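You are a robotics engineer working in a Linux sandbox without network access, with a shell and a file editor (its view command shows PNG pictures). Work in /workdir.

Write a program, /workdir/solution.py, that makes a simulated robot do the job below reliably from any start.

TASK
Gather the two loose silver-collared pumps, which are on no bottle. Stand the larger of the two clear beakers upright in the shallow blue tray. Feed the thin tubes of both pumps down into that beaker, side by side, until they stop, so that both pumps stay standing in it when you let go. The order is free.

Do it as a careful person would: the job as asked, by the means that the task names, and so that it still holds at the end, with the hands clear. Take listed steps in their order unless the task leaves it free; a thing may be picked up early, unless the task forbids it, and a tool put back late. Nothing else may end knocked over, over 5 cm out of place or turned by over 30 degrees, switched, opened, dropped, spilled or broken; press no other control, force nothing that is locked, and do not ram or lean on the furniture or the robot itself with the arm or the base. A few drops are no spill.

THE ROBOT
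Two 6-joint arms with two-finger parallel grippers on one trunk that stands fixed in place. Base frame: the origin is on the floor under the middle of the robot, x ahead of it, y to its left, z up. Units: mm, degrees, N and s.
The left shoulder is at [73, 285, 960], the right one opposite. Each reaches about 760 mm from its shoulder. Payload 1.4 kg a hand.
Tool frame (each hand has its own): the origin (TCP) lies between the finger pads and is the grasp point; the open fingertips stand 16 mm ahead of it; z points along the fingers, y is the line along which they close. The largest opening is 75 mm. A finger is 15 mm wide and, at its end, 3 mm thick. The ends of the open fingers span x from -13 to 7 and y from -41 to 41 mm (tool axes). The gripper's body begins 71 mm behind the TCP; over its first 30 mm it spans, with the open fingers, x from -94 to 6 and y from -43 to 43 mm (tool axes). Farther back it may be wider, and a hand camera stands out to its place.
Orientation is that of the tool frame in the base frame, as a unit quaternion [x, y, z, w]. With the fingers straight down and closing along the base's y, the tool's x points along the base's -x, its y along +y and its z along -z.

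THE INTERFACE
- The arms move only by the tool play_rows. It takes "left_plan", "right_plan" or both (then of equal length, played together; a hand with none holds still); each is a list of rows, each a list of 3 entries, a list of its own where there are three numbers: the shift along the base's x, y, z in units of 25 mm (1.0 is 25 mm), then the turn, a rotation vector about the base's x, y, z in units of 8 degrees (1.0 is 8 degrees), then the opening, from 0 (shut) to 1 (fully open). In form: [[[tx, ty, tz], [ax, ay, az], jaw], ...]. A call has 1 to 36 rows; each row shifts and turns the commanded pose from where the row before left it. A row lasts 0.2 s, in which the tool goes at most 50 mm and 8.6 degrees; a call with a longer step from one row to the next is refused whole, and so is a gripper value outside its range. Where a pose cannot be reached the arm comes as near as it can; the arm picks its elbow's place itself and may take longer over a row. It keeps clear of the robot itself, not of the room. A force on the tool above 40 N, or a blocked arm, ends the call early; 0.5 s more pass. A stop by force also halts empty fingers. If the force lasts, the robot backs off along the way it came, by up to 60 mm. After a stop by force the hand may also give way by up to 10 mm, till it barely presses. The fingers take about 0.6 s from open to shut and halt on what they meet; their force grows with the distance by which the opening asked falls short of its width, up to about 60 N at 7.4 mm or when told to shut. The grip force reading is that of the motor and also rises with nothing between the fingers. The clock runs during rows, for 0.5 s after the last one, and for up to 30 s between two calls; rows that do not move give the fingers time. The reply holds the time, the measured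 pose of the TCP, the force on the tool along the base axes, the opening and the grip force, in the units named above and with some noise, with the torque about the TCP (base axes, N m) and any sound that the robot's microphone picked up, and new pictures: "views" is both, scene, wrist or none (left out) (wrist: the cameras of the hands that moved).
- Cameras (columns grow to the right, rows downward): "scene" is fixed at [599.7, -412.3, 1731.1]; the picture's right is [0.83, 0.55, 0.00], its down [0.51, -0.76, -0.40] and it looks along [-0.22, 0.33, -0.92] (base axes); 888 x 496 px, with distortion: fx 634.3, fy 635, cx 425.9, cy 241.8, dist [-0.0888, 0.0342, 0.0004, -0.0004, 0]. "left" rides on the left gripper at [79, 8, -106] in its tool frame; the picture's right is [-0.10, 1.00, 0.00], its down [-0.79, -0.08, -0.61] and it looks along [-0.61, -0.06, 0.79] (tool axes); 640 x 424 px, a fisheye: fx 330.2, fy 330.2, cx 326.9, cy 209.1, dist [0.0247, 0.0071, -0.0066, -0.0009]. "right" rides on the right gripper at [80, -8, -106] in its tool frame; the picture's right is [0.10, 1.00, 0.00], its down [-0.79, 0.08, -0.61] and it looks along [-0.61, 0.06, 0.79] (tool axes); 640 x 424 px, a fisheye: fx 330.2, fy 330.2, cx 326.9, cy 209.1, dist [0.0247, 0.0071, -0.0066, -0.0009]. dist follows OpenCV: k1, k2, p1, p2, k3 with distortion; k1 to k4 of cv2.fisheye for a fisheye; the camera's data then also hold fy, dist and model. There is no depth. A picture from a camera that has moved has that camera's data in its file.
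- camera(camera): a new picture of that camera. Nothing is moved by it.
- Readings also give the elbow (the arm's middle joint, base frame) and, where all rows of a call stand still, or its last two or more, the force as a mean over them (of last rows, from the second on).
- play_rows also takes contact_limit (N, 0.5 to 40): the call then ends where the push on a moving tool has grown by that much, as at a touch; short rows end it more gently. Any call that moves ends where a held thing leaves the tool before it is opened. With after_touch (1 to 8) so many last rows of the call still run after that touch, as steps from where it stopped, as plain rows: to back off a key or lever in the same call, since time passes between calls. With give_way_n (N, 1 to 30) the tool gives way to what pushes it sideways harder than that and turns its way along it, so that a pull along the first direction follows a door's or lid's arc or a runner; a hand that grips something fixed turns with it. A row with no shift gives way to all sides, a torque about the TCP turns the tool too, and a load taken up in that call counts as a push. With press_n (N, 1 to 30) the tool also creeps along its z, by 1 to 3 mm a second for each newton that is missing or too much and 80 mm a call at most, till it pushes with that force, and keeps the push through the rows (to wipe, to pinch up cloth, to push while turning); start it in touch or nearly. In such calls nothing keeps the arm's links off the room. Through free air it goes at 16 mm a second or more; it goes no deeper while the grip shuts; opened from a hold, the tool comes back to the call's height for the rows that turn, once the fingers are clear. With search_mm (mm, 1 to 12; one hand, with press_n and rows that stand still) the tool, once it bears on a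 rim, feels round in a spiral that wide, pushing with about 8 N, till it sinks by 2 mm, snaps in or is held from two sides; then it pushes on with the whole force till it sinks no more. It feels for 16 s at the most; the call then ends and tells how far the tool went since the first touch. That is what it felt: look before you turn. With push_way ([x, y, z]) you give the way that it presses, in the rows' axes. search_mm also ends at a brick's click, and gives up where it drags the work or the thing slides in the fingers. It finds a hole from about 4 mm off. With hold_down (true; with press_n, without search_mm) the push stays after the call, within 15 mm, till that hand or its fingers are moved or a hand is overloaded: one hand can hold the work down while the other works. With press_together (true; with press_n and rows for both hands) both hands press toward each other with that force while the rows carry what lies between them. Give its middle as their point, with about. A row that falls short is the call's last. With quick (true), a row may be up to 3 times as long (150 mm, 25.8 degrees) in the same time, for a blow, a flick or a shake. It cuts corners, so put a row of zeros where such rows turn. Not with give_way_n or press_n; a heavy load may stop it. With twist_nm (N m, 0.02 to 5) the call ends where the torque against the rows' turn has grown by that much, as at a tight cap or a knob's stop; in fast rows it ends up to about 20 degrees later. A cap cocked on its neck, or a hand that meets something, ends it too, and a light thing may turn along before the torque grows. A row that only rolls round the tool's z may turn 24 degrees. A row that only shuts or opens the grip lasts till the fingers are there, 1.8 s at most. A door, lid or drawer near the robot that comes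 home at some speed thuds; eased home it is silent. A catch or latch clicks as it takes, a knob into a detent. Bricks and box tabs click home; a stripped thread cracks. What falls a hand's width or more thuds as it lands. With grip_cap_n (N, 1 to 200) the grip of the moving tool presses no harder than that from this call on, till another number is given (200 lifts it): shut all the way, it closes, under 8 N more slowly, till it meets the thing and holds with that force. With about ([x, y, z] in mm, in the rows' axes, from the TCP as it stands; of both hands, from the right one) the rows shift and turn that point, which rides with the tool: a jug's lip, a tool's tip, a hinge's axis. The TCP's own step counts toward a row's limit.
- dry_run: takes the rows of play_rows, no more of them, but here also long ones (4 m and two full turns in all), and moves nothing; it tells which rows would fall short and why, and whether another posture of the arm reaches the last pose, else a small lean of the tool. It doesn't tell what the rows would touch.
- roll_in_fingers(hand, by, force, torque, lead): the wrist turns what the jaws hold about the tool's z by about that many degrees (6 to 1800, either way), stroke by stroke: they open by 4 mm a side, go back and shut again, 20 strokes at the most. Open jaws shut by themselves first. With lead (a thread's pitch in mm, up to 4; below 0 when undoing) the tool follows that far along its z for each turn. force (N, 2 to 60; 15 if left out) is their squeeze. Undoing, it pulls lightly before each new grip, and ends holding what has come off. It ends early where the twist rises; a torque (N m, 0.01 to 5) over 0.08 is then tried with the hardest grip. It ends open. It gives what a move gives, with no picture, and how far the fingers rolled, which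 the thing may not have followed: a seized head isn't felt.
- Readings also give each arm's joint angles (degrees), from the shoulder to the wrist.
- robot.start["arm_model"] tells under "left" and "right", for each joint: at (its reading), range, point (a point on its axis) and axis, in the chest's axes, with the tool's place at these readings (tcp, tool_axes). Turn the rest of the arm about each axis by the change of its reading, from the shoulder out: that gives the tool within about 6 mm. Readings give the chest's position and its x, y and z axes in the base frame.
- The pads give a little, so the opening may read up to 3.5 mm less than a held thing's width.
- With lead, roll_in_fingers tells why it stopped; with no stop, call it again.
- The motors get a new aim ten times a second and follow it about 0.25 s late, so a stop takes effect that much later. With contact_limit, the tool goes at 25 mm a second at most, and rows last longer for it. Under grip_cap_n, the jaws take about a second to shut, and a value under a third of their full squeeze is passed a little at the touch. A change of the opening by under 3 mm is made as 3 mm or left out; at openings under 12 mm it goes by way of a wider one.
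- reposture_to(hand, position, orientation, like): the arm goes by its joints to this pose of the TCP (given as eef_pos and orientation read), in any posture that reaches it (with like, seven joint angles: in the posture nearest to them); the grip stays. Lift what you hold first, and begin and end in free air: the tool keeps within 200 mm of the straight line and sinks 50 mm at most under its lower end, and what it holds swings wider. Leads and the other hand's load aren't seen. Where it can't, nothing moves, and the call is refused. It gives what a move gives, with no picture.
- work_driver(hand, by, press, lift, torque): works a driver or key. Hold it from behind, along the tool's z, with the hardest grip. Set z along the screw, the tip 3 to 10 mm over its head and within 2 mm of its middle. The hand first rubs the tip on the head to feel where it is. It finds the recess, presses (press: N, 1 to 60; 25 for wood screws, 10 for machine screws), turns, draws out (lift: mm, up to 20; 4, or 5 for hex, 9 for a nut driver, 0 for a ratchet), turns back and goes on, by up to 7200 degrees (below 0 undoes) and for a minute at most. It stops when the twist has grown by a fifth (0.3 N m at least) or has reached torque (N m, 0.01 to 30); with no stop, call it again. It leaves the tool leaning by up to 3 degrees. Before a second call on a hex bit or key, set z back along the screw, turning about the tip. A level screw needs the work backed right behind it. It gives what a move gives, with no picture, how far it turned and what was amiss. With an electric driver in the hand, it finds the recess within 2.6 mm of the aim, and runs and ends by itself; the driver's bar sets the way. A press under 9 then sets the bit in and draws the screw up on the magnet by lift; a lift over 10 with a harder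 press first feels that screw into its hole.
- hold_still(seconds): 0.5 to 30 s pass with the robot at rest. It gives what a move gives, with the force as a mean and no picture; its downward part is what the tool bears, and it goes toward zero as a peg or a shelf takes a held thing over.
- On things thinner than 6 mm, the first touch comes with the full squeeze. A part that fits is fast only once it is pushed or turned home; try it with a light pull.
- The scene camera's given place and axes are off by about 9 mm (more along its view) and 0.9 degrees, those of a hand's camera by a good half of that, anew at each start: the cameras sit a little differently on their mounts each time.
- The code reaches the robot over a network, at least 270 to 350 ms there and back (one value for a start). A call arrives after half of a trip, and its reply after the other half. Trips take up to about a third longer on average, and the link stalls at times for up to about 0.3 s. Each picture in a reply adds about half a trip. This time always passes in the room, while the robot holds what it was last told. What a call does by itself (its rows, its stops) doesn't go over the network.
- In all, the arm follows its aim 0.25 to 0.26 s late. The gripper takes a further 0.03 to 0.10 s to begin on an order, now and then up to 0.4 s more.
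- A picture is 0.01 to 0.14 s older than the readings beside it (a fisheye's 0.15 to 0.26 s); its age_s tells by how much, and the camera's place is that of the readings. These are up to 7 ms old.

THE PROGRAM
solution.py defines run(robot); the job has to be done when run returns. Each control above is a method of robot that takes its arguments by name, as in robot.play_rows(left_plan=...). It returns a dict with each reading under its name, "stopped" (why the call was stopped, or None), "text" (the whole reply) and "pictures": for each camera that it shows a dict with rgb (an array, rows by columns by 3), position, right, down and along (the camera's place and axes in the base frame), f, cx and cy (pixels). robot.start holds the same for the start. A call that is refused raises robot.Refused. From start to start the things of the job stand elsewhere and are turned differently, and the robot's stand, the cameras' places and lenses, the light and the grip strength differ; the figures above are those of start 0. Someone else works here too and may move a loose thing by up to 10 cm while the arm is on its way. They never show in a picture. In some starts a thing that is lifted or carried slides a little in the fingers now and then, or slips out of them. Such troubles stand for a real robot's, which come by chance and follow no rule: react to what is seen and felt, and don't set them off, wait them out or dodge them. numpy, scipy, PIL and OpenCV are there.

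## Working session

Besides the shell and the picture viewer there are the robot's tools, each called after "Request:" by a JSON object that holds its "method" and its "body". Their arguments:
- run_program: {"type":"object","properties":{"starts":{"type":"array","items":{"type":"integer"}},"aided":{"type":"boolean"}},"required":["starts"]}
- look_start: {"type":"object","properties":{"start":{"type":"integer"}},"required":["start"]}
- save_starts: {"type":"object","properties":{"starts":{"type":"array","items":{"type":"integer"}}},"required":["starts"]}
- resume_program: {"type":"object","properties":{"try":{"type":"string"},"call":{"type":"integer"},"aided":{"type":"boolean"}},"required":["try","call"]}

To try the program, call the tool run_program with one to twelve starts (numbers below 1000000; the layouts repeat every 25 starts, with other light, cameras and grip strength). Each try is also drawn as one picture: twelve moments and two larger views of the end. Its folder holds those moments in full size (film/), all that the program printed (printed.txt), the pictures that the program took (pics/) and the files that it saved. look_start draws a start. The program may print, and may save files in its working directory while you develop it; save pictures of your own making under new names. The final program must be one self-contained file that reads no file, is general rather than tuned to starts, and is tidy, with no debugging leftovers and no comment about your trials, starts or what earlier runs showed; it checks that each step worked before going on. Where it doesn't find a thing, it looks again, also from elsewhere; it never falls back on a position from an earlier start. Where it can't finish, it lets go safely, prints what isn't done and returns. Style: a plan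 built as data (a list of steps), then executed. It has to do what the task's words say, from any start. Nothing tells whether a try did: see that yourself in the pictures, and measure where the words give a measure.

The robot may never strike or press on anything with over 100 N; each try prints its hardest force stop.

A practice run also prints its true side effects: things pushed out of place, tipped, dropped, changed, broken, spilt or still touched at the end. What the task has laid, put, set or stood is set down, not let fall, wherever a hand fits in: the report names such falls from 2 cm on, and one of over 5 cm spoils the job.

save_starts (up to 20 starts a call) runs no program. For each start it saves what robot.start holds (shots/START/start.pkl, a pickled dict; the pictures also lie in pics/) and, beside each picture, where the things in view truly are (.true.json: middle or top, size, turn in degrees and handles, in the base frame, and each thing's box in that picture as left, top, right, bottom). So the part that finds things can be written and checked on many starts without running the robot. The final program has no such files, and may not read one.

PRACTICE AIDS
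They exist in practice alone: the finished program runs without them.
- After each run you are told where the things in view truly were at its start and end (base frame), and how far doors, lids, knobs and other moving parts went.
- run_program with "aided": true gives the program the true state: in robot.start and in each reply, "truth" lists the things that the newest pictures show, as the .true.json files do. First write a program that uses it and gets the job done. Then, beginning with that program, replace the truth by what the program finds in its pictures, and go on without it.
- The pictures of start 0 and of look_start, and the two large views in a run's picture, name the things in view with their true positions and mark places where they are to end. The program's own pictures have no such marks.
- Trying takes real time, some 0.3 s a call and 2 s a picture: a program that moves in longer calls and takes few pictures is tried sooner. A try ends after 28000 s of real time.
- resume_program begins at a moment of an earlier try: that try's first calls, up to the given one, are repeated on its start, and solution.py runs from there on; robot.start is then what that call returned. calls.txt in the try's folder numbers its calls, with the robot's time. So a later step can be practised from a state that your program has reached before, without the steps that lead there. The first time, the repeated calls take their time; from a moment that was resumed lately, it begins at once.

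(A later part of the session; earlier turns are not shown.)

```bash
cd /workdir && cat dev/p2_things.py dev/p3_arm.py
```

```text
def ground(tray, points):
    """Height of what things stand on at these places."""
    return np.where(tray_gap(tray, points) < -8, TRAY_FLOOR_Z, TABLE_Z)


def visible_mean(values, shown, weights=1.0):
    """Mean of each row's values that are in sight; it fades as more of them are hidden."""
    return np.sum(values * shown * weights, axis=1) / np.sum((0.65 * shown + 0.35) * weights, axis=1)


# ---------------------------------------------------------------- the beaker

def foot_ring(foot):
    return foot[..., None, :] + BEAKER_R * heading(np.arange(0, 360, 20))


def beaker_score(view, beaker, part=slice(None)):
    """How well each of many beakers' rim, floor and sides show in the view (1: everywhere)."""
    foot, axis = beaker.foot[:, None], beaker.axis[:, None]
    slant = np.cross(axis, unit(view.origin - foot - BEAKER_H / 2 * axis))
    side = unit(slant)
    front = np.cross(side, axis)
    a = np.linspace(0, 2 * np.pi, 28, endpoint=False)[:, None]
    out, around = np.cos(a) * side + np.sin(a) * front, np.cos(a) * front - np.sin(a) * side
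    graze = np.clip(BEAKER_R / np.vecdot(view.origin - foot, front)[..., None], 0, 1)
    heights = np.linspace(6, BEAKER_H - 6, 12)[:, None]
    radii = np.interp(heights, [0, BEAKER_H], [BEAKER_R - 1.4, BEAKER_R + 0.3])
    lines = [(foot + BEAKER_H * axis + BEAKER_R * out, around, 1),
             (foot + BEAKER_FLOOR * axis + BEAKER_FOOT_R * out, around, 1)]
    lines += [(foot + heights * axis + radii * (graze * front + hand * np.sqrt(1 - graze ** 2) * side),
               -hand * axis + 0 * heights, size(slant)) for hand in (1, -1)]
    points, along, weights = map(np.hstack, zip(*[(p, way, w * np.ones(p.shape[:2])) for p, way, w in lines[part]]))
    pixels, step = view.across(points, along)
    inner, outer = pixels - 2 * step, pixels + 2 * step
    light_in, light_out = sample(view.light, inner), sample(view.light, outer)
    edge = light_in - light_out + np.abs(sample(view.tint, outer)) - np.abs(sample(view.tint, inner))
    ridge = sample(view.light, pixels) - np.maximum(light_in, light_out)
    milky = ((np.abs(sample(view.tint, inner)) < 0.25)
             & (np.abs(light_in - np.median(light_in, axis=1, keepdims=True)) < 0.4))
    return visible_mean(np.tanh(np.maximum(edge / 0.1, ridge / 0.04)) * milky, view.shows(pixels), weights)


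def best_fit(shapes, score, spread, **effort):
    """The best scoring of a family of shapes, and its score."""
    best, value = search(lambda v: score(shapes(v)), spread, **effort)
    return pick(shapes(best[None]), 0), value


def fit_beaker(views, tray, near, spread):
    """The upright beaker within `spread` of `near` that fits best, and its score."""
    def shapes(v):
        foot = near + np.c_[v, np.zeros(len(v))]
        foot[:, 2] = ground(tray, foot)
        return Beaker(foot, np.tile(UP, (len(v), 1)))

    def score(beakers):
        return np.mean([beaker_score(view, beakers) for view in views], axis=0)

    return best_fit(shapes, score, spread, first=int(2000 + np.prod(spread) / 3))


def refit_beaker(views, tray, beaker, spread):
    beaker, score = fit_beaker(views, tray, beaker.foot, [spread, spread])
    if score < 0.4:
        raise Setback("the beaker is not where it was")
    return beaker


def find_beaker(view, tray):
    """The likeliest upright beaker, and its score; the plain tray is not apt to feign one."""
    inside, score = fit_beaker([view], tray, tray.centre, TRAY_HALF - BEAKER_R)
    return max((inside, 1.5 * score), fit_beaker([view], tray, tray.centre, WORK_AREA), key=lambda fit: fit[1])


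def fit_held_beaker(view, beaker):
    """The beaker that fits best when it may have slid or swung, rim first, and its score."""
    def shapes(v):
        axis = turn(np.c_[v[:, 3:], np.zeros(len(v))]) @ beaker.axis
        return Beaker(beaker.foot + v[:, :3] + BEAKER_H * (beaker.axis - axis), axis)

    for part, spread in ((slice(1), [8, 8, 14, 10, 10]), (slice(None), [1.5, 1.5, 1.5, 8, 8])):
        beaker, score = best_fit(shapes, lambda beakers: beaker_score(view, beakers, part), spread,
                                 first=20000, rounds=10)
    return beaker, score


# ---------------------------------------------------------------- the pumps

STARK, FAINT = 0.35, 0.12  # a tube's contrast on the table and through the beaker's wall


def tube_points(pump, lengths):
    lengths = np.asarray(lengths, float)[:, None]
    bent = (np.maximum(lengths - 20, 0) / (TUBE_END - 20)) ** 2
    return pump.collar[..., None, :] + lengths * pump.way[..., None, :] + bent * pump.bow[..., None, :]


def tube_tip(pump):
    return pump.collar + TUBE_END * pump.way + pump.bow


def is_propped(pump):
    """Whether a pump rests on something higher than the tray's rim."""
    return np.maximum(pump.collar[..., 2] - COLLAR_R, tube_tip(pump)[..., 2]) > TRAY_RIM_Z + 30


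def pump_points(pump):
    """Points along a pump, and its radius at each."""
    lengths = np.linspace(HEAD_END + 6, TUBE_END, 25)
    return tube_points(pump, lengths), np.interp(lengths, [-24, -10, 10, 12, 22], [9, 13, 13, 5, 2])


def contrast(view, bright, *dark, full):
    """Whether the bright pixels stand out from the dark ones, from -1 to 1; 0 where hidden."""
    step = sample(view.light, bright) - np.max([sample(view.light, d) for d in dark], axis=0)
    return np.tanh(step / full) * view.shows(bright)


def tube_score(view, pump, full):
    """How well each of many pumps' thin white tube shows in the view, and how well its end."""
    points = tube_points(pump, np.r_[np.linspace(26, TUBE_END - 6, 14), TUBE_END - 2.5, TUBE_END + 3])
    pixels, step = view.across(points, pump.way[:, None])
    step *= 1 + 3 * view.focal[0] / size(points - view.origin)[..., None]
    ridge = contrast(view, pixels, pixels + step, pixels - step, full=full)[:, :-1]
    beyond = [pixels[:, -1] + aside * step[:, -1] for aside in (-0.6, 0, 0.6)]
    end = np.maximum(contrast(view, pixels[:, -2], *beyond, full=1.5 * full), 0)
    return visible_mean(ridge, view.shows(pixels[:, :-1])), end


def head_score(view, pump):
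    """How well each of many pumps' white head shows in the view, at its sides and at its end."""
    collar, way = pump.collar[:, None], pump.way[:, None]
    side = unit(np.cross(way, view.origin - collar))
    lengths, radii = np.array([[-30, -25, -21, -16]]).T, np.array([[8, 8, 8, 10]]).T
    middles = np.tile(collar + lengths * way, (1, 2, 1))
    outs = np.concatenate([side * np.ones((4, 1)), -side * np.ones((4, 1))], 1)
    radii = np.tile(radii, (2, 1))
    sides = contrast(view, view.project(middles + (radii - 2) * outs),
                     view.project(middles + (radii + 3) * outs), full=0.8)
    facing = np.sign(np.sum((view.origin - collar) * way, axis=-1, keepdims=True))
    a = np.radians([[-35], [0], [35]])
    end = collar + HEAD_END * way + 7.5 * (np.sin(a) * side + np.cos(a) * facing * np.cross(side, way))
    ends = contrast(view, view.project(end + 2 * way), view.project(end - 2.5 * way), full=0.8)
    return sides.mean(axis=1), ends.mean(axis=1)


def pump_score(views, pump, full):
    """How well each of many pumps shows in the views (1: wholly in all of them)."""
    parts = [(*tube_score(view, pump, full), *head_score(view, pump)) for view in views]
    return np.array([0.45, 0.05, 0.3, 0.2]) @ np.mean(parts, axis=0)


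def fit_loose_pump(views, pump, spread_mm, spread_deg):
    """The pump, shifted level and swung about its head, that fits best, and its score."""
    def shapes(v):
        way = turn(v[:, 2:3] * UP) @ pump.way
        collar = pump.collar + HEAD * (pump.way - way) + np.c_[v[:, :2], np.zeros(len(v))]
        return Pump(collar, way, np.cross(UP, way) * np.clip(v[:, 3:], -8, 8))

    full = FAINT if is_propped(pump) else STARK
    return best_fit(shapes, lambda pumps: pump_score(views, pumps, full),
                    [spread_mm, spread_mm, spread_deg, 7], first=6000, rounds=9)


def refit_pump(views, tray, pump, spread):
    pump, score = fit_loose_pump(views, pump, spread, 8)
    if score < 0.4:
        raise Setback("the pump is not where it was")
    return pump


def bowed_pumps(collar, tip, bow):
    """Pumps from collars toward tips, with tubes that bow by two amounts across that line."""
    chord = unit(tip - collar)
    bow = np.matvec(toward(-UP, chord)[..., :2], bow * np.minimum(7 / size(bow), 1)[:, None])
    return Pump(collar, unit(TUBE_END * chord - bow), bow)


def fit_propped_pump(views, pump):
    """The best fitting of the pumps that look like a flat one in the first view, and its score."""
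    head = pump.collar + HEAD * pump.way
    sight = unit(views[0].origin - head)
    hinge = unit(np.cross(pump.way, sight))

    def shapes(v):
        way = turn(v[:, :1] * hinge + v[:, 1:2] * sight) @ pump.way
        collar = head + (v[:, 2:5] + [55, 0, 0]) @ [sight / sight[2], hinge, pump.way] - HEAD * way
        return bowed_pumps(collar, collar + TUBE_END * way, v[:, 5:])

    def score(pumps):
        sunk = np.minimum(pumps.collar[:, 2] - 8, tube_tip(pumps)[:, 2] + 3) < TABLE_Z
        return pump_score(views, pumps, STARK) - sunk

    return best_fit(shapes, score, [75, 5, 60, 3, 6, 6, 6], first=40000, rounds=12)


def fit_held_pump(views, pump, spread):
    """The hanging pump near the given one whose tube fits best, and its score."""
    def shapes(v):
        along = v[:, :1] * unit(tube_tip(best) - best.collar)
        collar, tip = (np.c_[level, np.zeros(len(v))] + along for level in (v[:, 1:3], v[:, 3:5]))
        return bowed_pumps(best.collar + collar, tube_tip(best) + tip, v[:, 5:])

    def score(pumps):
        strayed = size((pumps.collar - pump.collar) * [1, 1, 0.5]) / spread
        tubes = np.mean([tube_score(view, pumps, FAINT) for view in views], axis=0)
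        return np.array([0.7, 0.3]) @ tubes - 0.15 * strayed ** 2

    best = pump
    for aside in (spread, 2):
        best, value = best_fit(shapes, score, [spread, aside, aside, 1.4 * aside, 1.4 * aside, 6, 6],
                               first=30000, rounds=12)
    return best, value


def fit_standing_pump(views, beaker):
    """The pump leaning in the beaker, with its tip at the floor, that fits best, and its score."""
    def shapes(v):
        out = heading(v[:, 0])
        collar, tip = (34 + v[:, 1:2]) * out, (v[:, 2:3] - 23) * out + v[:, 3:4] * np.cross(UP, out)
        tip *= np.minimum((BEAKER_R - 2) / size(tip), 1)[:, None]
        collar[:, 2] = np.sqrt(TUBE_END ** 2 - size(collar - tip) ** 2)
        floor = beaker.foot + (BEAKER_FLOOR + np.clip(v[:, 4:5] + 4, 1, 18)) * UP
        return bowed_pumps(floor + collar, floor + tip, v[:, 5:])

    return best_fit(shapes, lambda pumps: pump_score(views, pumps, FAINT), [180, 9, 12, 20, 10, 6, 6],
                    first=60000, rounds=12)


def hide_pump(views, pump):
    """Leave a pump out of the views, so that it is not taken for the other one."""
    ball = np.vstack([np.eye(3), -np.eye(3)])
    for view in views:
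        view.hide(tube_points(pump, np.linspace(20, TUBE_END + 2, 8)), 2)
        view.hide(np.vstack([point + 8 * ball for point in tube_points(pump, [HEAD_END + 6, -16])]), 1)


def find_standing_pumps(views, beaker):
    pumps = []
    while len(pumps) < 2:
        pump, score = fit_standing_pump(views, beaker)
        if score < 0.45:
            break
        pumps.append(pump)
        hide_pump(views, pump)
    return pumps


def on_no_bottle(view, pump):
    """Whether the wood or the tray shows close beside a lying pump."""
    side = np.cross(UP, pump.way)
    beside = tube_points(pump, np.linspace(-30, 70, 11))[:, None] + np.array([[-16], [16]]) * side
    return np.mean(np.abs(sample(view.tint, view.project(beside))) > 0.08) > 0.1


def white_heads(view, tray):
    """Where white things of a pump head's size show in the work area, if they lie flat."""
    x, y = np.meshgrid(*(np.arange(-half, half, 2.0) for half in WORK_AREA))
    points = tray.centre + np.stack([x, y, 0 * x], -1)
    points[..., 2] = ground(tray, points) + COLLAR_R
    pixels = view.project(points)
    light = cv2.morphologyEx(sample(view.light, pixels), cv2.MORPH_TOPHAT, np.ones((15, 15)))
    white = ((light > 0.6) & view.shows(pixels)).astype(np.uint8)
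    blobs = cv2.GaussianBlur(light * cv2.morphologyEx(white, cv2.MORPH_OPEN, np.ones((5, 5))), (0, 0), 3)
    return points[(blobs == cv2.dilate(blobs, np.ones((11, 11)))) & (blobs > 0.3)]


def find_loose_pumps(view, tray, close):
    """The loose pumps in view, the clearest first; `close` views tell how those at the tray rest."""
    fits = []
    for head in white_heads(view, tray):
        pump, score = fit_loose_pump([view], Pump(head - HEAD * heading(0), heading(0), np.zeros(3)), 6, 180)
        if score < 0.42 or not on_no_bottle(view, pump):
            continue
        pump, score = fit_loose_pump([view], pump, 6, 8)
        if close and tray_gap(tray, pump_points(pump)[0]).min() < 10:
            propped, value = fit_propped_pump([view, *close], pump)
            if value > max(0.45, fit_loose_pump([view, *close], pump, 4, 3)[1] + 0.08):
                pump, score = propped, value + 0.15
        fits.append((pump, score))
    return distinct([pump for pump, score in sorted(fits, key=lambda fit: -fit[1]) if score > 0.6])


def distinct(pumps):
    """The pumps without those that repeat an earlier one."""
    return [pump for k, pump in enumerate(pumps)
            if all(size(pump.collar - other.collar) > 20 for other in pumps[:k])]


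# ---------------------------------------------------------------- the hand's shape

def finger_points(opening):
    """Points on each of the two fingers, in the tool frame."""
    z, back, out = grid(np.linspace(-70, 16, 13), [0, 0.5, 1], [0, 1])
    x = 6.5 + back * np.interp(z, [-70, -45, 16], [-75, -57, -13])
    y = opening / 2 + out * np.interp(z, [-60, -43, -12, 16], [24, 20.5, 7.5, 3])
    return [np.c_[x, y, z], np.c_[x, -y, z]]


def body_points():
    return np.transpose(grid(np.linspace(-94, 6, 6), np.linspace(-45, 45, 5), [-71, -101]))


def hand_points(pose, opening):
    """Points on the fingers, the body and the camera of a hand at a pose."""
    camera = np.transpose(grid([55, 100], [-28, 0, 28], [-92, -135]))
    points = np.vstack([*finger_points(opening), body_points(), camera])
    return pose.at[..., None, :] + points @ pose.axes.mT


def finger_score(view, opening, shifts):
    """How sharply the fingers' outline shows in a view in the tool frame, for camera shifts."""
    edges = [([6.5, 2.7, 15.3], [6.5, 7.4, -11.6], 10), ([6.5, 7.4, -11.6], [6.5, 20.5, -43.4], 6),
             ([6.5, 0, 15.3], [-6.5, 0, 15.3], 4), ([-6.5, 0, 15.3], [-31.3, 0, -19.4], 10),
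             ([6.5, 1.2, 15.3], [6.5, 1.8, 15.3], 3)]
    points = np.vstack([np.linspace(a, b, count + 2)[1:-1] for a, b, count in edges]) + [0, opening / 2, 0]
    along = np.vstack([np.tile(unit(np.subtract(b, a)), (count, 1)) for a, b, count in edges])
    points, along = (np.vstack([part, part * [1, -1, 1]]) for part in (points, along))
    pixels, step = view.across(points - shifts[:, None], along)
    light, tint = (sample(image, pixels + 1.5 * step) - sample(image, pixels - 1.5 * step)
                   for image in (view.light, view.tint))
    return np.sqrt(np.minimum(np.hypot(light, 2 * tint), 0.5)).mean(axis=1)


# ---------------------------------------------------------------- the arms

class Linkage:
    """An arm's kinematics, in the frame of its readings."""

    def __init__(self, start, name):
        model = start["arm_model"][name]
        chest = Pose(np.array(start["chest position"]), np.array(start["chest axes"]).T)
        self.used = size(np.array(model["axis"])) > 0.5
        self.zero = np.array(model["at"])[self.used]
        self.low, self.high = np.array(model["range"])[self.used].T
        self.points = np.array(model["point"])[self.used] @ chest.axes.T + chest.at
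        self.axes = unit(np.array(model["axis"])[self.used] @ chest.axes.T)
        self.tool = Pose(chest.axes @ model["tcp"] + chest.at, chest.axes @ np.array(model["tool_axes"]).T)

    def chain(self, joints):
        """The tool's pose, and a point on and the way of each joint's axis."""
        link = Pose(np.zeros(3), np.broadcast_to(np.eye(3), (*joints.shape[:-1], 3, 3)))
        points, axes = [], []
        for point, axis, angle in zip(self.points, self.axes, (joints - self.zero).T):
            points.append(link.at + link.axes @ point)
            axes.append(link.axes @ axis)
            spin = link.axes @ turn(np.multiply.outer(angle, axis))
            link = Pose(points[-1] - spin @ point, spin)
        tool = Pose(link.at + link.axes @ self.tool.at, link.axes @ self.tool.axes)
        return tool, np.stack(points, -2), np.stack(axes, -2)

    def steps(self, path):
        """The tool's shift and turn from each of a path's joint angles to the next."""
        at, axes = self.chain(path)[0]
        return np.stack([np.diff(at, axis=0), turn_of(axes[1:] @ axes[:-1].mT)], 1)

    def solve(self, pose, seed=(0, 30, 80, 30, 90, 0)):
        """Joint angles for a pose, and their least distance from a limit (-1 if out of reach)."""
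        joints = np.broadcast_to(np.array(seed, float), (*pose.at.shape[:-1], 6))
        for _ in range(30):
            tool, points, axes = self.chain(joints)
            miss = np.concatenate([pose.at - tool.at, 3 * turn_of(pose.axes @ tool.axes.mT)], -1)
            if size(miss).max() < 0.05:
                break
            slope = np.concatenate([np.radians(np.cross(axes, tool.at[..., None, :] - points)), 3 * axes], -1)
            step = np.linalg.solve(slope @ slope.mT + 0.02 * np.eye(6), slope @ miss[..., None])[..., 0]
            step *= 25 / np.maximum(size(step), 25)[..., None]
            joints = np.clip(joints + step, self.low, self.high)
        margin = np.minimum(joints - self.low, self.high - joints).min(axis=-1)
        return joints, np.where(size(miss) < 1, margin, -1)


class Arm:
    """Moves a hand to poses in the world's frame, which is the scene camera's."""

    FRICTION = np.array([0.1, 0.4, 0.2, 0.1, 0.1, 0.15])  # how far each joint trails its command
    MARGIN = 5.0  # kept from the joints' limits

    def __init__(self, robot, name):
        self.robot, self.name = robot, name
        self.side = 1 if name == "left" else -1
        self.links = Linkage(robot.start, name)
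        self.error = Pose(np.zeros(3), np.eye(3))  # the hand's true pose less its reading
        self.checked_at = None  # the joint angles at which that was last measured
        self.mount = np.zeros(3)  # the camera's true place on the hand less its given one
        self.lag = np.zeros(6)
        self.held = None  # a thing in the tool frame
        self.source = None  # that thing and the hand's axes when it was taken
        self.note(robot.start)
        self.opening = self.width
        self.first_view = self.picture(robot.start)  # kept until the camera's place is found

    def note(self, reply):
        self.reading = Pose(np.array(reply[f"{self.name}_eef_pos"]),
                            Rotation.from_quat(reply[f"{self.name}_orientation"]).as_matrix())
        angles = np.array(reply[f"{self.name}_joint angles"])[self.links.used]
        self.joints = self.links.solve(self.reading, angles)[0]
        self.width = reply[f"{self.name}_grip_width"]

    def corrected(self, reading):
        return Pose(reading.at + self.error.at, self.error.axes @ reading.axes)

    @property
    def pose(self):
        return self.corrected(self.reading)

    def solve(self, pose):
        return self.links.solve(Pose(pose.at - self.error.at, self.error.axes.T @ pose.axes))

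    def eased(self, pose, most=50, margin=MARGIN):
        """The pose, leaning outward no more than the arm needs in order to reach it."""
        leans = np.arange(0, most, 2.0)
        hinge = np.cross(heading(bearing(pose.at - self.links.points[0])), UP)
        poses = Pose(np.tile(pose.at, (len(leans), 1)), turn(np.outer(leans, hinge)) @ pose.axes)
        return pick(poses, np.argmax(self.solve(poses)[1] > margin))

    def play(self, rows, **options):
        jaw = min(self.opening / FULL_OPENING, 1.0)
        plan = [[(shift / 25).tolist(), (spin / 8).tolist(), jaw] for shift, spin in rows]
        reply = self.robot.play_rows(**{f"{self.name}_plan": plan}, **options)
        self.note(reply)
        if self.held and self.width < SHUT:
            self.held = None
            raise Setback(f"the {self.name} hand has lost what it held")
        return reply

    def rest(self, rows=1, **options):
        return self.play(np.zeros((rows, 2, 3)), **options)

    def grip(self, opening, force=200):
        self.opening = opening
        self.rest(7, grip_cap_n=force)

    def follow(self, path, speed):
        """Go through a path of joint angles at up to `speed` mm a row, leading by the friction."""
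        path = np.vstack([self.joints, path])
        way = path[-1] - path[-6:][0]
        sense = np.sign(way)
        lead = sense * np.clip(sense * self.lag * (np.abs(way) < 2.5), self.FRICTION, 2)
        knots = path + np.where(np.abs(way) > 0.08, lead, self.lag)
        knots[0] = self.joints + self.lag
        lengths = np.r_[0, np.cumsum(size(self.links.steps(knots)) @ [1, 4.5])]
        phase = np.linspace(0, np.pi, int(1.6 * lengths[-1] / speed) + 3)
        wanted = lengths[-1] * (1 - np.cos(np.r_[phase, np.pi])) / 2
        rows = self.links.steps(np.transpose([np.interp(wanted, lengths, one) for one in knots.T]))
        self.lag = np.zeros(6)
        for part in np.array_split(rows, len(rows) // 36 + 1):
            stop = self.play(part)["stopped"]
            if stop:
                raise Setback(f"the {self.name} arm was stopped: {stop}")
        self.lag = knots[-1] - self.joints if lengths[-1] < 130 else sense * self.FRICTION

    def slide(self, goal, within=1.5, speed=15, tries=4):
        """Go straight to a pose, and again while the hand falls short of it."""
        goal = self.eased(goal, most=9, margin=0.5)
        for _ in range(tries):
            start = self.pose
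            shift, spin = goal.at - start.at, turn_of(goal.axes @ start.axes.T)
            if max(size(shift), size(spin)) < within:
                break
            parts = np.linspace(0, 1, int(size(shift) / 10 + size(spin) / 3) + 2)[1:, None]
            path, margin = self.solve(Pose(start.at + parts * shift, turn(parts * spin) @ start.axes))
            if margin[-1] < 0:
                raise Setback(f"the {self.name} arm does not reach {goal.at.round()}")
            self.follow(path, speed)

    def over(self, pose, height):
        return self.eased(raised(pose, max(height - pose.at[2], 0)))

    def swing(self, goal, height):
        """Joint angles that lead from over the hand's pose to over another without sagging."""
        path = np.linspace(*(self.solve(self.over(pose, height))[0] for pose in (self.pose, goal)), 30)
        poses = self.links.chain(path)[0]
        sag = np.linspace(*poses.at[[0, -1], 2], len(path)) - poses.at[:, 2]
        return self.links.solve(raised(poses, sag), path)[0]

    def travel(self, goal, height=TRAVEL_Z):
        """Rise to `height`, swing over to a pose and come down on it."""
        path = self.swing(goal, height)
        self.slide(self.over(self.pose, height), within=10, speed=25, tries=2)
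        self.follow(path[1:], 28 if self.held else 36)
        self.slide(self.eased(goal), within=12, speed=25)

    def park(self):
        """Wait off the table, out of the scene camera's and the other arm's way."""
        spot = Pose(np.array([220.0, 400.0 * self.side, 1000.0]), tool_axes(0, 10))
        if size(self.pose.at - spot.at) > 40:
            self.travel(spot)
        if self.first_view:
            self.calibrate([self.first_view, self.picture()])
            self.first_view = None

    def picture(self, reply=None):
        """A view of this hand's camera in the tool frame, with the hand masked."""
        view = View((reply or self.rest(views="wrist"))["pictures"][self.name])
        at, axes = self.reading
        view = view.posed((view.origin - at) @ axes + self.mount, axes.T @ view.axes)
        for finger in finger_points(self.width):
            view.hide(finger, 3)
        view.hide(body_points(), 22)
        return view

    def calibrate(self, views):
        """Find the camera's place on the hand from the open fingers' outline."""
        axes = views[0].axes
        shift, _ = search(lambda v: sum(finger_score(view, self.width, v @ axes.T) for view in views),
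                          [11, 11, 20], first=20000)
        self.mount += axes @ shift

    def look(self, tray, needs_tray=False):
        """A view in the world's frame; where it shows the tray, that corrects the hand's pose."""
        own = self.picture()
        moved = 40 if self.checked_at is None else np.abs(self.joints - self.checked_at).max()
        spread = np.repeat([25.0, 4.0], 3) * min(0.12 + moved / 45, 1)
        fix = register(own.placed(self.pose), tray, self.pose.at, spread) if tray else None
        if fix is not None:
            self.error = Pose(self.error.at + fix[:3], turn(fix[3:]) @ self.error.axes)
            self.checked_at = self.joints
        elif needs_tray:
            self.checked_at = None
            raise Setback("the tray is not where it was")
        return own.placed(self.pose)
```

```bash
cd /workdir && cat dev/p4_job.py
```

```text
# ---------------------------------------------------------------- what is known of the table

SURE = 0.68  # a beaker that scores less is sought from elsewhere too


class Bench:
    """The two arms, and the tray, the beaker and the pumps as last seen."""

    def __init__(self, robot):
        self.robot = robot
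        self.arms = [Arm(robot, name) for name in ("left", "right")]
        self.tray = self.beaker = None
        self.lying, self.standing = [], []

    def other(self, arm):
        return next(one for one in self.arms if one is not arm)

    def park(self):
        for arm in sorted(self.arms, key=lambda arm: arm.pose.at[2]):
            arm.park()

    def outlooks(self):
        """The scene camera's view and then, for as long as more are asked for, the hands' views."""
        view = View(self.robot.camera(camera="scene")["pictures"]["scene"])
        self.tray = find_tray(view)
        if self.tray:
            fix = register(view, self.tray, self.tray.centre, np.repeat([12.0, 0.5], 3))
            yield view if fix is None else shifted(view, self.tray.centre, fix)
        for arm in self.arms:
            arm.opening = FULL_OPENING
            for y, yaw in ((0, 0), (200, 0), (260, -40)):
                arm.travel(Pose(np.array([440.0, y * arm.side, 1040.0]), tool_axes(yaw * arm.side, -10)))
                view = arm.look(self.tray)
                self.tray = self.tray or find_tray(view)
                if self.tray:
                    yield view
            arm.park()

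    def watch(self, arm):
        """Views of the beaker from a hand at two places; they also place the beaker anew."""
        yaw = -arm.side * np.arange(25, 96, 10.0)
        poses = Pose(self.beaker.foot + 260 * UP - 195 * heading(yaw), tool_axes(yaw, 28 + 0 * yaw))
        other = hand_points(self.other(arm).pose, FULL_OPENING)
        apart = size(hand_points(poses, FULL_OPENING)[:, :, None] - other).min(axis=(1, 2))
        fit = np.flatnonzero((arm.solve(poses)[1] > Arm.MARGIN) & (apart > 55))
        if len(fit) < 2:
            raise Setback(f"the {arm.name} hand finds no place to watch from")
        arm.opening = FULL_OPENING
        views = []
        for k in sorted(fit[[0, -1]], key=lambda k: size(poses.at[k] - arm.pose.at)):
            arm.travel(pick(poses, k))
            views.append(arm.look(self.tray, needs_tray=self.beaker_in_tray()))
        expected, self.beaker = self.beaker, None
        self.beaker = refit_beaker(views, self.tray, expected, 25)
        return views

    def beaker_in_tray(self):
        return bool(self.tray and self.beaker) and tray_gap(self.tray, self.beaker.foot) < -BEAKER_R

    def survey(self):
        """Find all things anew; a beaker that stood in the tray is sought there first."""
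        self.park()
        self.beaker, certainty = (self.beaker, 1) if self.beaker_in_tray() else (None, 0.5)
        self.lying, self.standing, close = [], [], []
        for view in self.outlooks():
            if certainty < SURE:
                self.beaker, certainty = max((self.beaker, certainty), find_beaker(view, self.tray),
                                             key=lambda fit: fit[1])
            if certainty >= SURE and self.beaker_in_tray() and not close:
                self.park()
                close = self.watch(max(self.arms, key=lambda arm: arm.side * self.beaker.foot[1]))
                self.standing = find_standing_pumps(close, self.beaker)
                self.park()
            for pump in self.standing:
                hide_pump([view], pump)
            self.lying = distinct(self.lying + find_loose_pumps(view, self.tray, close))[:2 - len(self.standing)]
            if certainty >= SURE and len(self.lying + self.standing) == 2:
                break
        self.park()
        if self.tray is None:
            raise Setback("the tray is not in sight")

    def room(self, points, but=None):
        """How far each set of points keeps from the table and its things, except one."""
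        z = points[..., 2]
        rim = np.maximum(np.abs(tray_gap(self.tray, points) + 3) - 3, 0)
        gaps = [z - ground(self.tray, points) + 12, np.hypot(rim, np.maximum(z - TRAY_RIM_Z, 0))]
        if self.beaker and self.beaker is not but:
            out, over = size((points - self.beaker.foot)[..., :2]) - BEAKER_R, z - self.beaker.foot[2] - BEAKER_H
            wall = np.where(over > -10, np.abs(out), out) - 1
            gaps.append(np.hypot(np.maximum(wall, 0), np.maximum(over, 0)))
        for pump in self.lying + self.standing:
            if pump is not but:
                gaps += [size(points - point) - radius for point, radius in zip(*pump_points(pump))]
        return np.min([gap.min(axis=-1) for gap in gaps], axis=0)


# ---------------------------------------------------------------- taking and setting down

Grip = namedtuple("Grip", "opening force widths release")
WALL = Grip(opening=40, force=15, widths=(SHUT, 12), release=30)
COLLAR = Grip(opening=48, force=20, widths=(21, 31), release=37)
CARRY = 45  # how high things are carried over the table


def merit(arm, poses, room):
    """How good poses are by their reach and their room; minus infinity where one is lacking."""
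    margin = arm.solve(poses)[1]
    return np.where((margin > Arm.MARGIN) & (room > 0.5),
                    0.5 * np.minimum(margin, 16) + np.minimum(room, 12), -np.inf)


def choose(arms, merits, what):
    """The arm and the index with the best of `merits(arm)`."""
    values = np.array([merits(arm) for arm in arms])
    if values.max(initial=-np.inf) == -np.inf:
        raise Setback(f"there is no way to {what}")
    which, index = np.unravel_index(values.argmax(), values.shape)
    return arms[which], index


def take(bench, arm, thing, pose_for, refit, grip):
    """Come down on a thing in stages, looking at each, then grip it and lift it."""
    arm.opening = FULL_OPENING
    arm.travel(backed(pose_for(thing), 110))
    thing = refit([arm.look(bench.tray)], bench.tray, thing, 20)
    arm.opening = grip.opening
    arm.slide(raised(pose_for(thing), 35), within=4)
    thing = refit([arm.look(bench.tray)], bench.tray, thing, 8)
    arm.slide(raised(pose_for(thing), 15), within=4)
    arm.slide(pose_for(thing), within=3, tries=2)
    refit([arm.look(None)], bench.tray, thing, 7)
    if size((arm.pose.at - pose_for(thing).at) / [8, 8, 14]) > 1:
        raise Setback("the hand met something on its way down")
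    arm.grip(0, grip.force)
    if not grip.widths[0] < arm.width < grip.widths[1]:
        raise Setback(f"the fingers shut to {arm.width} mm")
    arm.held, arm.source = relative(arm.pose, thing), (thing, arm.pose.axes)
    arm.slide(raised(arm.pose, CARRY), within=5, speed=12)


def check_load(bench, arm, needs_tray=False):
    """Look where the hand is, and whether a beaker has slid in its fingers."""
    view = arm.look(bench.tray, needs_tray)
    if isinstance(arm.held, Beaker):
        beaker, score = fit_held_beaker(view, carried(arm.pose, arm.held))
        if score > 0.5:
            arm.held = relative(arm.pose, beaker)


def loaded_points(arm, poses):
    """Points on a hand and on the underside of what it holds, at each of some poses."""
    load = carried(poses, arm.held)
    points = foot_ring(load.foot) if isinstance(load, Beaker) else pump_points(load)[0]
    return np.concatenate([hand_points(poses, arm.width), points], axis=-2)


def carry(bench, arm, goal):
    """Travel with the held thing no higher than the things on the way ask for."""
    itself = bench.beaker if isinstance(arm.held, Beaker) else None
    for height in np.arange(arm.pose.at[2], 1060, 12):
        points = loaded_points(arm, arm.corrected(arm.links.chain(arm.swing(goal, height))[0]))
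        if points[..., 2].min() > TABLE_Z + 25 and bench.room(points, but=itself).min() > 14:
            break
    arm.travel(goal, height)


def set_down(bench, arm, thing, axes, needs_tray=False):
    """Carry the held thing level to where it is to be, lower it till it bears and let go."""
    def goal(height):
        return raised(placing(arm.held, thing, axes), height)

    carry(bench, arm, goal(CARRY))
    for height in (12, -1):
        check_load(bench, arm, needs_tray)
        arm.slide(goal(height), within=2.5, tries=2)
    let_go(arm)
    arm.slide(raised(arm.pose, 50), within=15, speed=12)


def let_go(arm):
    grip = WALL if isinstance(arm.held, Beaker) else COLLAR
    arm.held = None
    arm.grip(grip.release)


# ---------------------------------------------------------------- moving the beaker

def pinches(foot, side, yaw, pitch):
    """Poses that take the wall of an upright beaker, which stands to one side of the hand."""
    axes = tool_axes(yaw, pitch)
    wall = foot + (BEAKER_H - 10) * UP - np.asarray(side)[..., None] * (BEAKER_R - 1) * axes[..., 1]
    return Pose(wall - axes @ [-3, 0, 4], axes)


def spot_in_tray(bench):
    """The free place for the beaker that is nearest to the tray's middle."""
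    x, y = grid(np.arange(-60, 61, 10), np.arange(-40, 41, 10))
    feet = bench.tray.centre + np.c_[x, y, 0 * x] @ turn(UP * bench.tray.yaw).T
    room = bench.room(foot_ring(feet + COLLAR_R * UP), but=bench.beaker)
    return feet[np.argmax(np.minimum(room, 20) - 0.02 * np.hypot(x, y))]


def stand_beaker(bench):
    """Pinch the beaker's wall, carry it over the tray's rim and set it down in the tray."""
    if bench.beaker is None:
        raise Setback("the large beaker is not in sight")
    side, yaw, pitch, swing = grid([-1, 1], np.arange(-60, 61, 15), [10, 20, 30], [-30, 0, 30])
    spot = spot_in_tray(bench)

    def merits(arm):
        ends = [pinches(bench.beaker.foot, side, yaw, pitch), pinches(spot, side, yaw + swing, pitch)]
        rooms = [bench.room(hand_points(end, WALL.opening), but=bench.beaker) for end in ends]
        each = [merit(arm, raised(end, up), room) for end, room in zip(ends, rooms) for up in (0, CARRY)]
        aside = np.abs(bearing(bench.tray.centre - bench.beaker.foot) / 3 - yaw)
        away = size(bench.beaker.foot - arm.links.points[0])
        return np.min(each, axis=0) - 0.05 * pitch - 0.02 * (np.abs(swing) + aside + away)

    arm, k = choose(bench.arms, merits, "take the beaker")
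    take(bench, arm, bench.beaker, lambda beaker: pinches(beaker.foot, side[k], yaw[k], pitch[k]),
         refit_beaker, WALL)
    check_load(bench, arm)
    arm.slide(raised(placing(arm.held, *arm.source), CARRY), within=5)
    set_down(bench, arm, Beaker(spot, UP), tool_axes(yaw[k] + swing[k], pitch[k]), needs_tray=True)


# ---------------------------------------------------------------- moving the pumps

ENTRY = 135  # the tube's height over the beaker's floor before it is fed in


def collar_grips(pump, flip, tilt):
    """Poses that take a loose pump's collar; with `flip` 180 its tube is on the camera's side."""
    slope = np.degrees(np.arcsin(pump.way[..., 2]))
    axes = tool_axes(bearing(pump.way) + flip, tilt + slope * np.cos(np.radians(flip)))
    return backed(Pose(pump.collar, axes), np.where(is_propped(pump), 7, 3.5)[..., None])


def grip_merits(bench, arm, pump, flip, tilt, but):
    poses = collar_grips(pump, flip, tilt)
    stages = (poses, raised(poses, CARRY), backed(poses, 90))
    each = [merit(arm, stage, bench.room(hand_points(stage, COLLAR.opening), but)) for stage in stages]
    return np.min(each, axis=0) - 0.15 * np.abs(tilt)


def take_pump(bench, arm, pump, flip, tilt):
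    take(bench, arm, pump, lambda seen: collar_grips(seen, flip, tilt), refit_pump, COLLAR)
    bench.lying = [one for one in bench.lying if one is not pump]


def feed_ways():
    """Ways to feed a tube in: the hand's yaw, the pump's lean and the tip's place on the floor."""
    yaw, lean, aside = grid(np.arange(-90, 91, 15), [14, 19, 24], [-12, -6, 0, 6, 12])
    tips = aside[:, None] * heading(yaw + 90) - np.sqrt(23 ** 2 - aside[:, None] ** 2) * heading(yaw)
    clear = lean + np.abs(aside) <= 30  # of the rim, which would lever the tip off the floor
    return yaw[clear], lean[clear], tips[clear] + BEAKER_FLOOR * UP


def feed_poses(held, beaker, yaw, lean, tip, height):
    """Poses that hold a pump, leaning away from the hand, with its tip at a height in the beaker."""
    axes = tool_axes(yaw, 90 - lean)
    inward = 18 * min(height / BEAKER_H, 1) * heading(yaw)
    return placing((tube_tip(held), unit(tube_tip(held) - held.collar)),
                   (beaker.foot + tip + height * UP + inward, axes[..., 0]), axes)


def feed_merits(bench, arm, held):
    """How good the ways of feeding are; at a pinch, a standing pump may be brushed aside."""
    yaw, lean, tips = feed_ways()
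    each = []
    for height in (0, 25, 60, ENTRY):
        poses = feed_poses(held, bench.beaker, yaw, lean, tips, height)
        room = bench.room(hand_points(poses, COLLAR.release), but=bench.beaker)
        points, radii = pump_points(carried(poses, held))
        for pump in bench.standing:
            for point, radius in zip(*pump_points(pump)):
                room = np.minimum(room, (size(points - point) - radii - radius).min(axis=-1) + 4)
        each.append(merit(arm, poses, np.maximum(room, 1)) + np.minimum(room - 1, 0))
    off_centre = np.abs(np.vecdot(tips, heading(yaw + 90)))
    return np.min(each, axis=0) + 0.15 * lean - 0.15 * off_centre - 0.04 * np.abs(yaw + 70 * arm.side)


def feed_pump(bench, arm):
    """Feed the held pump's tube down to the beaker's floor, watched from the side, and let go."""
    def goal(height):
        return feed_poses(arm.held, bench.beaker, yaw[k], lean[k], tips[k], height)

    def measure(spread):
        views = bench.watch(bench.other(arm))
        for pump in bench.standing:
            hide_pump(views, fit_held_pump(views, pump, 6)[0])
        arm.rest()
        pump, score = fit_held_pump(views, carried(arm.pose, arm.held), spread)
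        if score < 0.3:
            raise Setback("the held pump does not show")
        arm.held = relative(arm.pose, pump)

    yaw, lean, tips = feed_ways()
    _, k = choose([arm], lambda one: feed_merits(bench, one, arm.held), "feed the tube in")
    beside = Pose(goal(45).at - 150 * heading(-80 * arm.side), goal(45).axes)
    if merit(arm, beside, bench.room(hand_points(beside, 30)) - 20) > 0:
        carry(bench, arm, beside)
    carry(bench, arm, goal(ENTRY + 15))
    measure(24)
    arm.slide(goal(ENTRY - 20), within=3)
    arm.slide(goal(35), within=3)
    measure(16)
    for _ in range(3):
        arm.slide(goal(12), within=5, tries=1)
        arm.slide(goal(0), within=4, speed=6, tries=2)
        measure(12)
        short = arm.pose.at[2] - goal(0).at[2]
        if short < 6:
            break
    if short > 15:
        raise Setback("the tube does not go down to the beaker's floor")
    let_go(arm)
    arm.slide(backed(arm.pose, 70), within=15, speed=12)


def handy_places(bench, pump):
    """Free places beside the tray from which a hand can feed a pump in, and how good each is."""
    x, y, way = grid([-30, 0, 30], [-260, -220, -180, 180, 220, 260], np.arange(0, 360, 15))
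    collars = np.c_[bench.tray.centre[:2] + np.c_[x, y], np.full_like(x, TABLE_Z + COLLAR_R)]
    laid = Pump(collars, heading(way), 0 * collars)
    points = pump_points(laid)[0]
    on_table = np.abs(points[..., 0] - bench.tray.centre[0]).max(axis=1) < 90
    free = np.minimum(bench.room(points, but=pump), 25)
    later = np.max([grip_merits(bench, arm, laid, 180, 5, pump) for arm in bench.arms], axis=0)
    good = on_table & (free > 18) & (later > 10)
    return pick(laid, good), (later + free - 0.01 * size(collars - pump.collar))[good]


def turn_pump(bench, pump):
    """Lay a pump, which no hand can take with the tube on its camera's side, where one can."""
    places, values = handy_places(bench, pump)
    flip, tilt = grid([0, 180], [-45, -30, -15, 0, 15, 30, 45])
    grip, place = (part.astype(int) for part in grid(range(len(flip)), range(len(values))))

    def merits(arm):
        here = grip_merits(bench, arm, pump, flip, tilt, pump)
        there = grip_merits(bench, arm, pick(places, place), flip[grip], tilt[grip], pump)
        return here[grip] + np.minimum(there, 14) + values[place]

    arm, k = choose(bench.arms, merits, "turn the pump round")
    laid, how = pick(places, place[k]), (flip[grip[k]], tilt[grip[k]])
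    take_pump(bench, arm, pump, *how)
    arm.source = laid, collar_grips(laid, *how).axes
    set_down(bench, arm, *arm.source)


def stand_pump(bench):
    """Take a loose pump and stand it in the beaker; if none lies right for that, turn one."""
    if not bench.lying:
        raise Setback("no loose pump is in sight")
    which, tilt = grid(range(len(bench.lying)), [-10, 0, 10, 20])
    pumps = [bench.lying[int(n)] for n in which]

    def merits(arm):
        values = []
        for pump, angle in zip(pumps, tilt):
            value = -np.inf if is_propped(pump) else grip_merits(bench, arm, pump, 180, angle, pump)
            if value > -np.inf:
                value += feed_merits(bench, arm, relative(collar_grips(pump, 180, angle), pump)).max()
            values.append(value)
        return values

    try:
        arm, k = choose(bench.arms, merits, "take a pump")
    except Setback:
        turn_pump(bench, bench.lying[0])
    else:
        take_pump(bench, arm, pumps[k], 180, tilt[k])
        feed_pump(bench, arm)


# ---------------------------------------------------------------- the plan

Step = namedtuple("Step", "name act done")
PLAN = [
    Step("stand the large beaker in the tray", stand_beaker, Bench.beaker_in_tray),
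    Step("stand the first pump in the beaker", stand_pump, lambda bench: len(bench.standing) >= 1),
    Step("stand the second pump in the beaker", stand_pump, lambda bench: len(bench.standing) >= 2),
]
ATTEMPTS = 14


def put_back(bench, arm):
    """Set the held thing down where it came from or, failing that, right below the hand."""
    try:
        set_down(bench, arm, *arm.source)
    except Setback as setback:
        print("Setback:", setback)
    if arm.held:
        drop = loaded_points(arm, arm.pose)[:, 2].min() - TRAY_FLOOR_Z
        arm.play(np.tile([-drop / 30 * UP, np.zeros(3)], (30, 1, 1)), contact_limit=10)
        let_go(arm)


def free_hands(bench):
    """Put back what a hand holds, open both hands and park them."""
    for arm in sorted(bench.arms, key=lambda arm: arm.held is not None):
        if arm.held:
            put_back(bench, arm)
        elif arm.opening == 0:
            arm.grip(np.clip(arm.width + 12, 30, FULL_OPENING))
        arm.park()


def run(robot):
    bench = Bench(robot)
    undone = PLAN
    for attempts_left in range(ATTEMPTS, -1, -1):
        try:
            free_hands(bench)
            bench.survey()
            undone = [step for step in PLAN if not step.done(bench)]
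            if not undone or not attempts_left:
                break
            undone[0].act(bench)
        except (Setback, robot.Refused) as setback:
            print("Setback:", setback)
    print("Not done: " + "; ".join(step.name for step in undone) if undone else "The job is done.")
```

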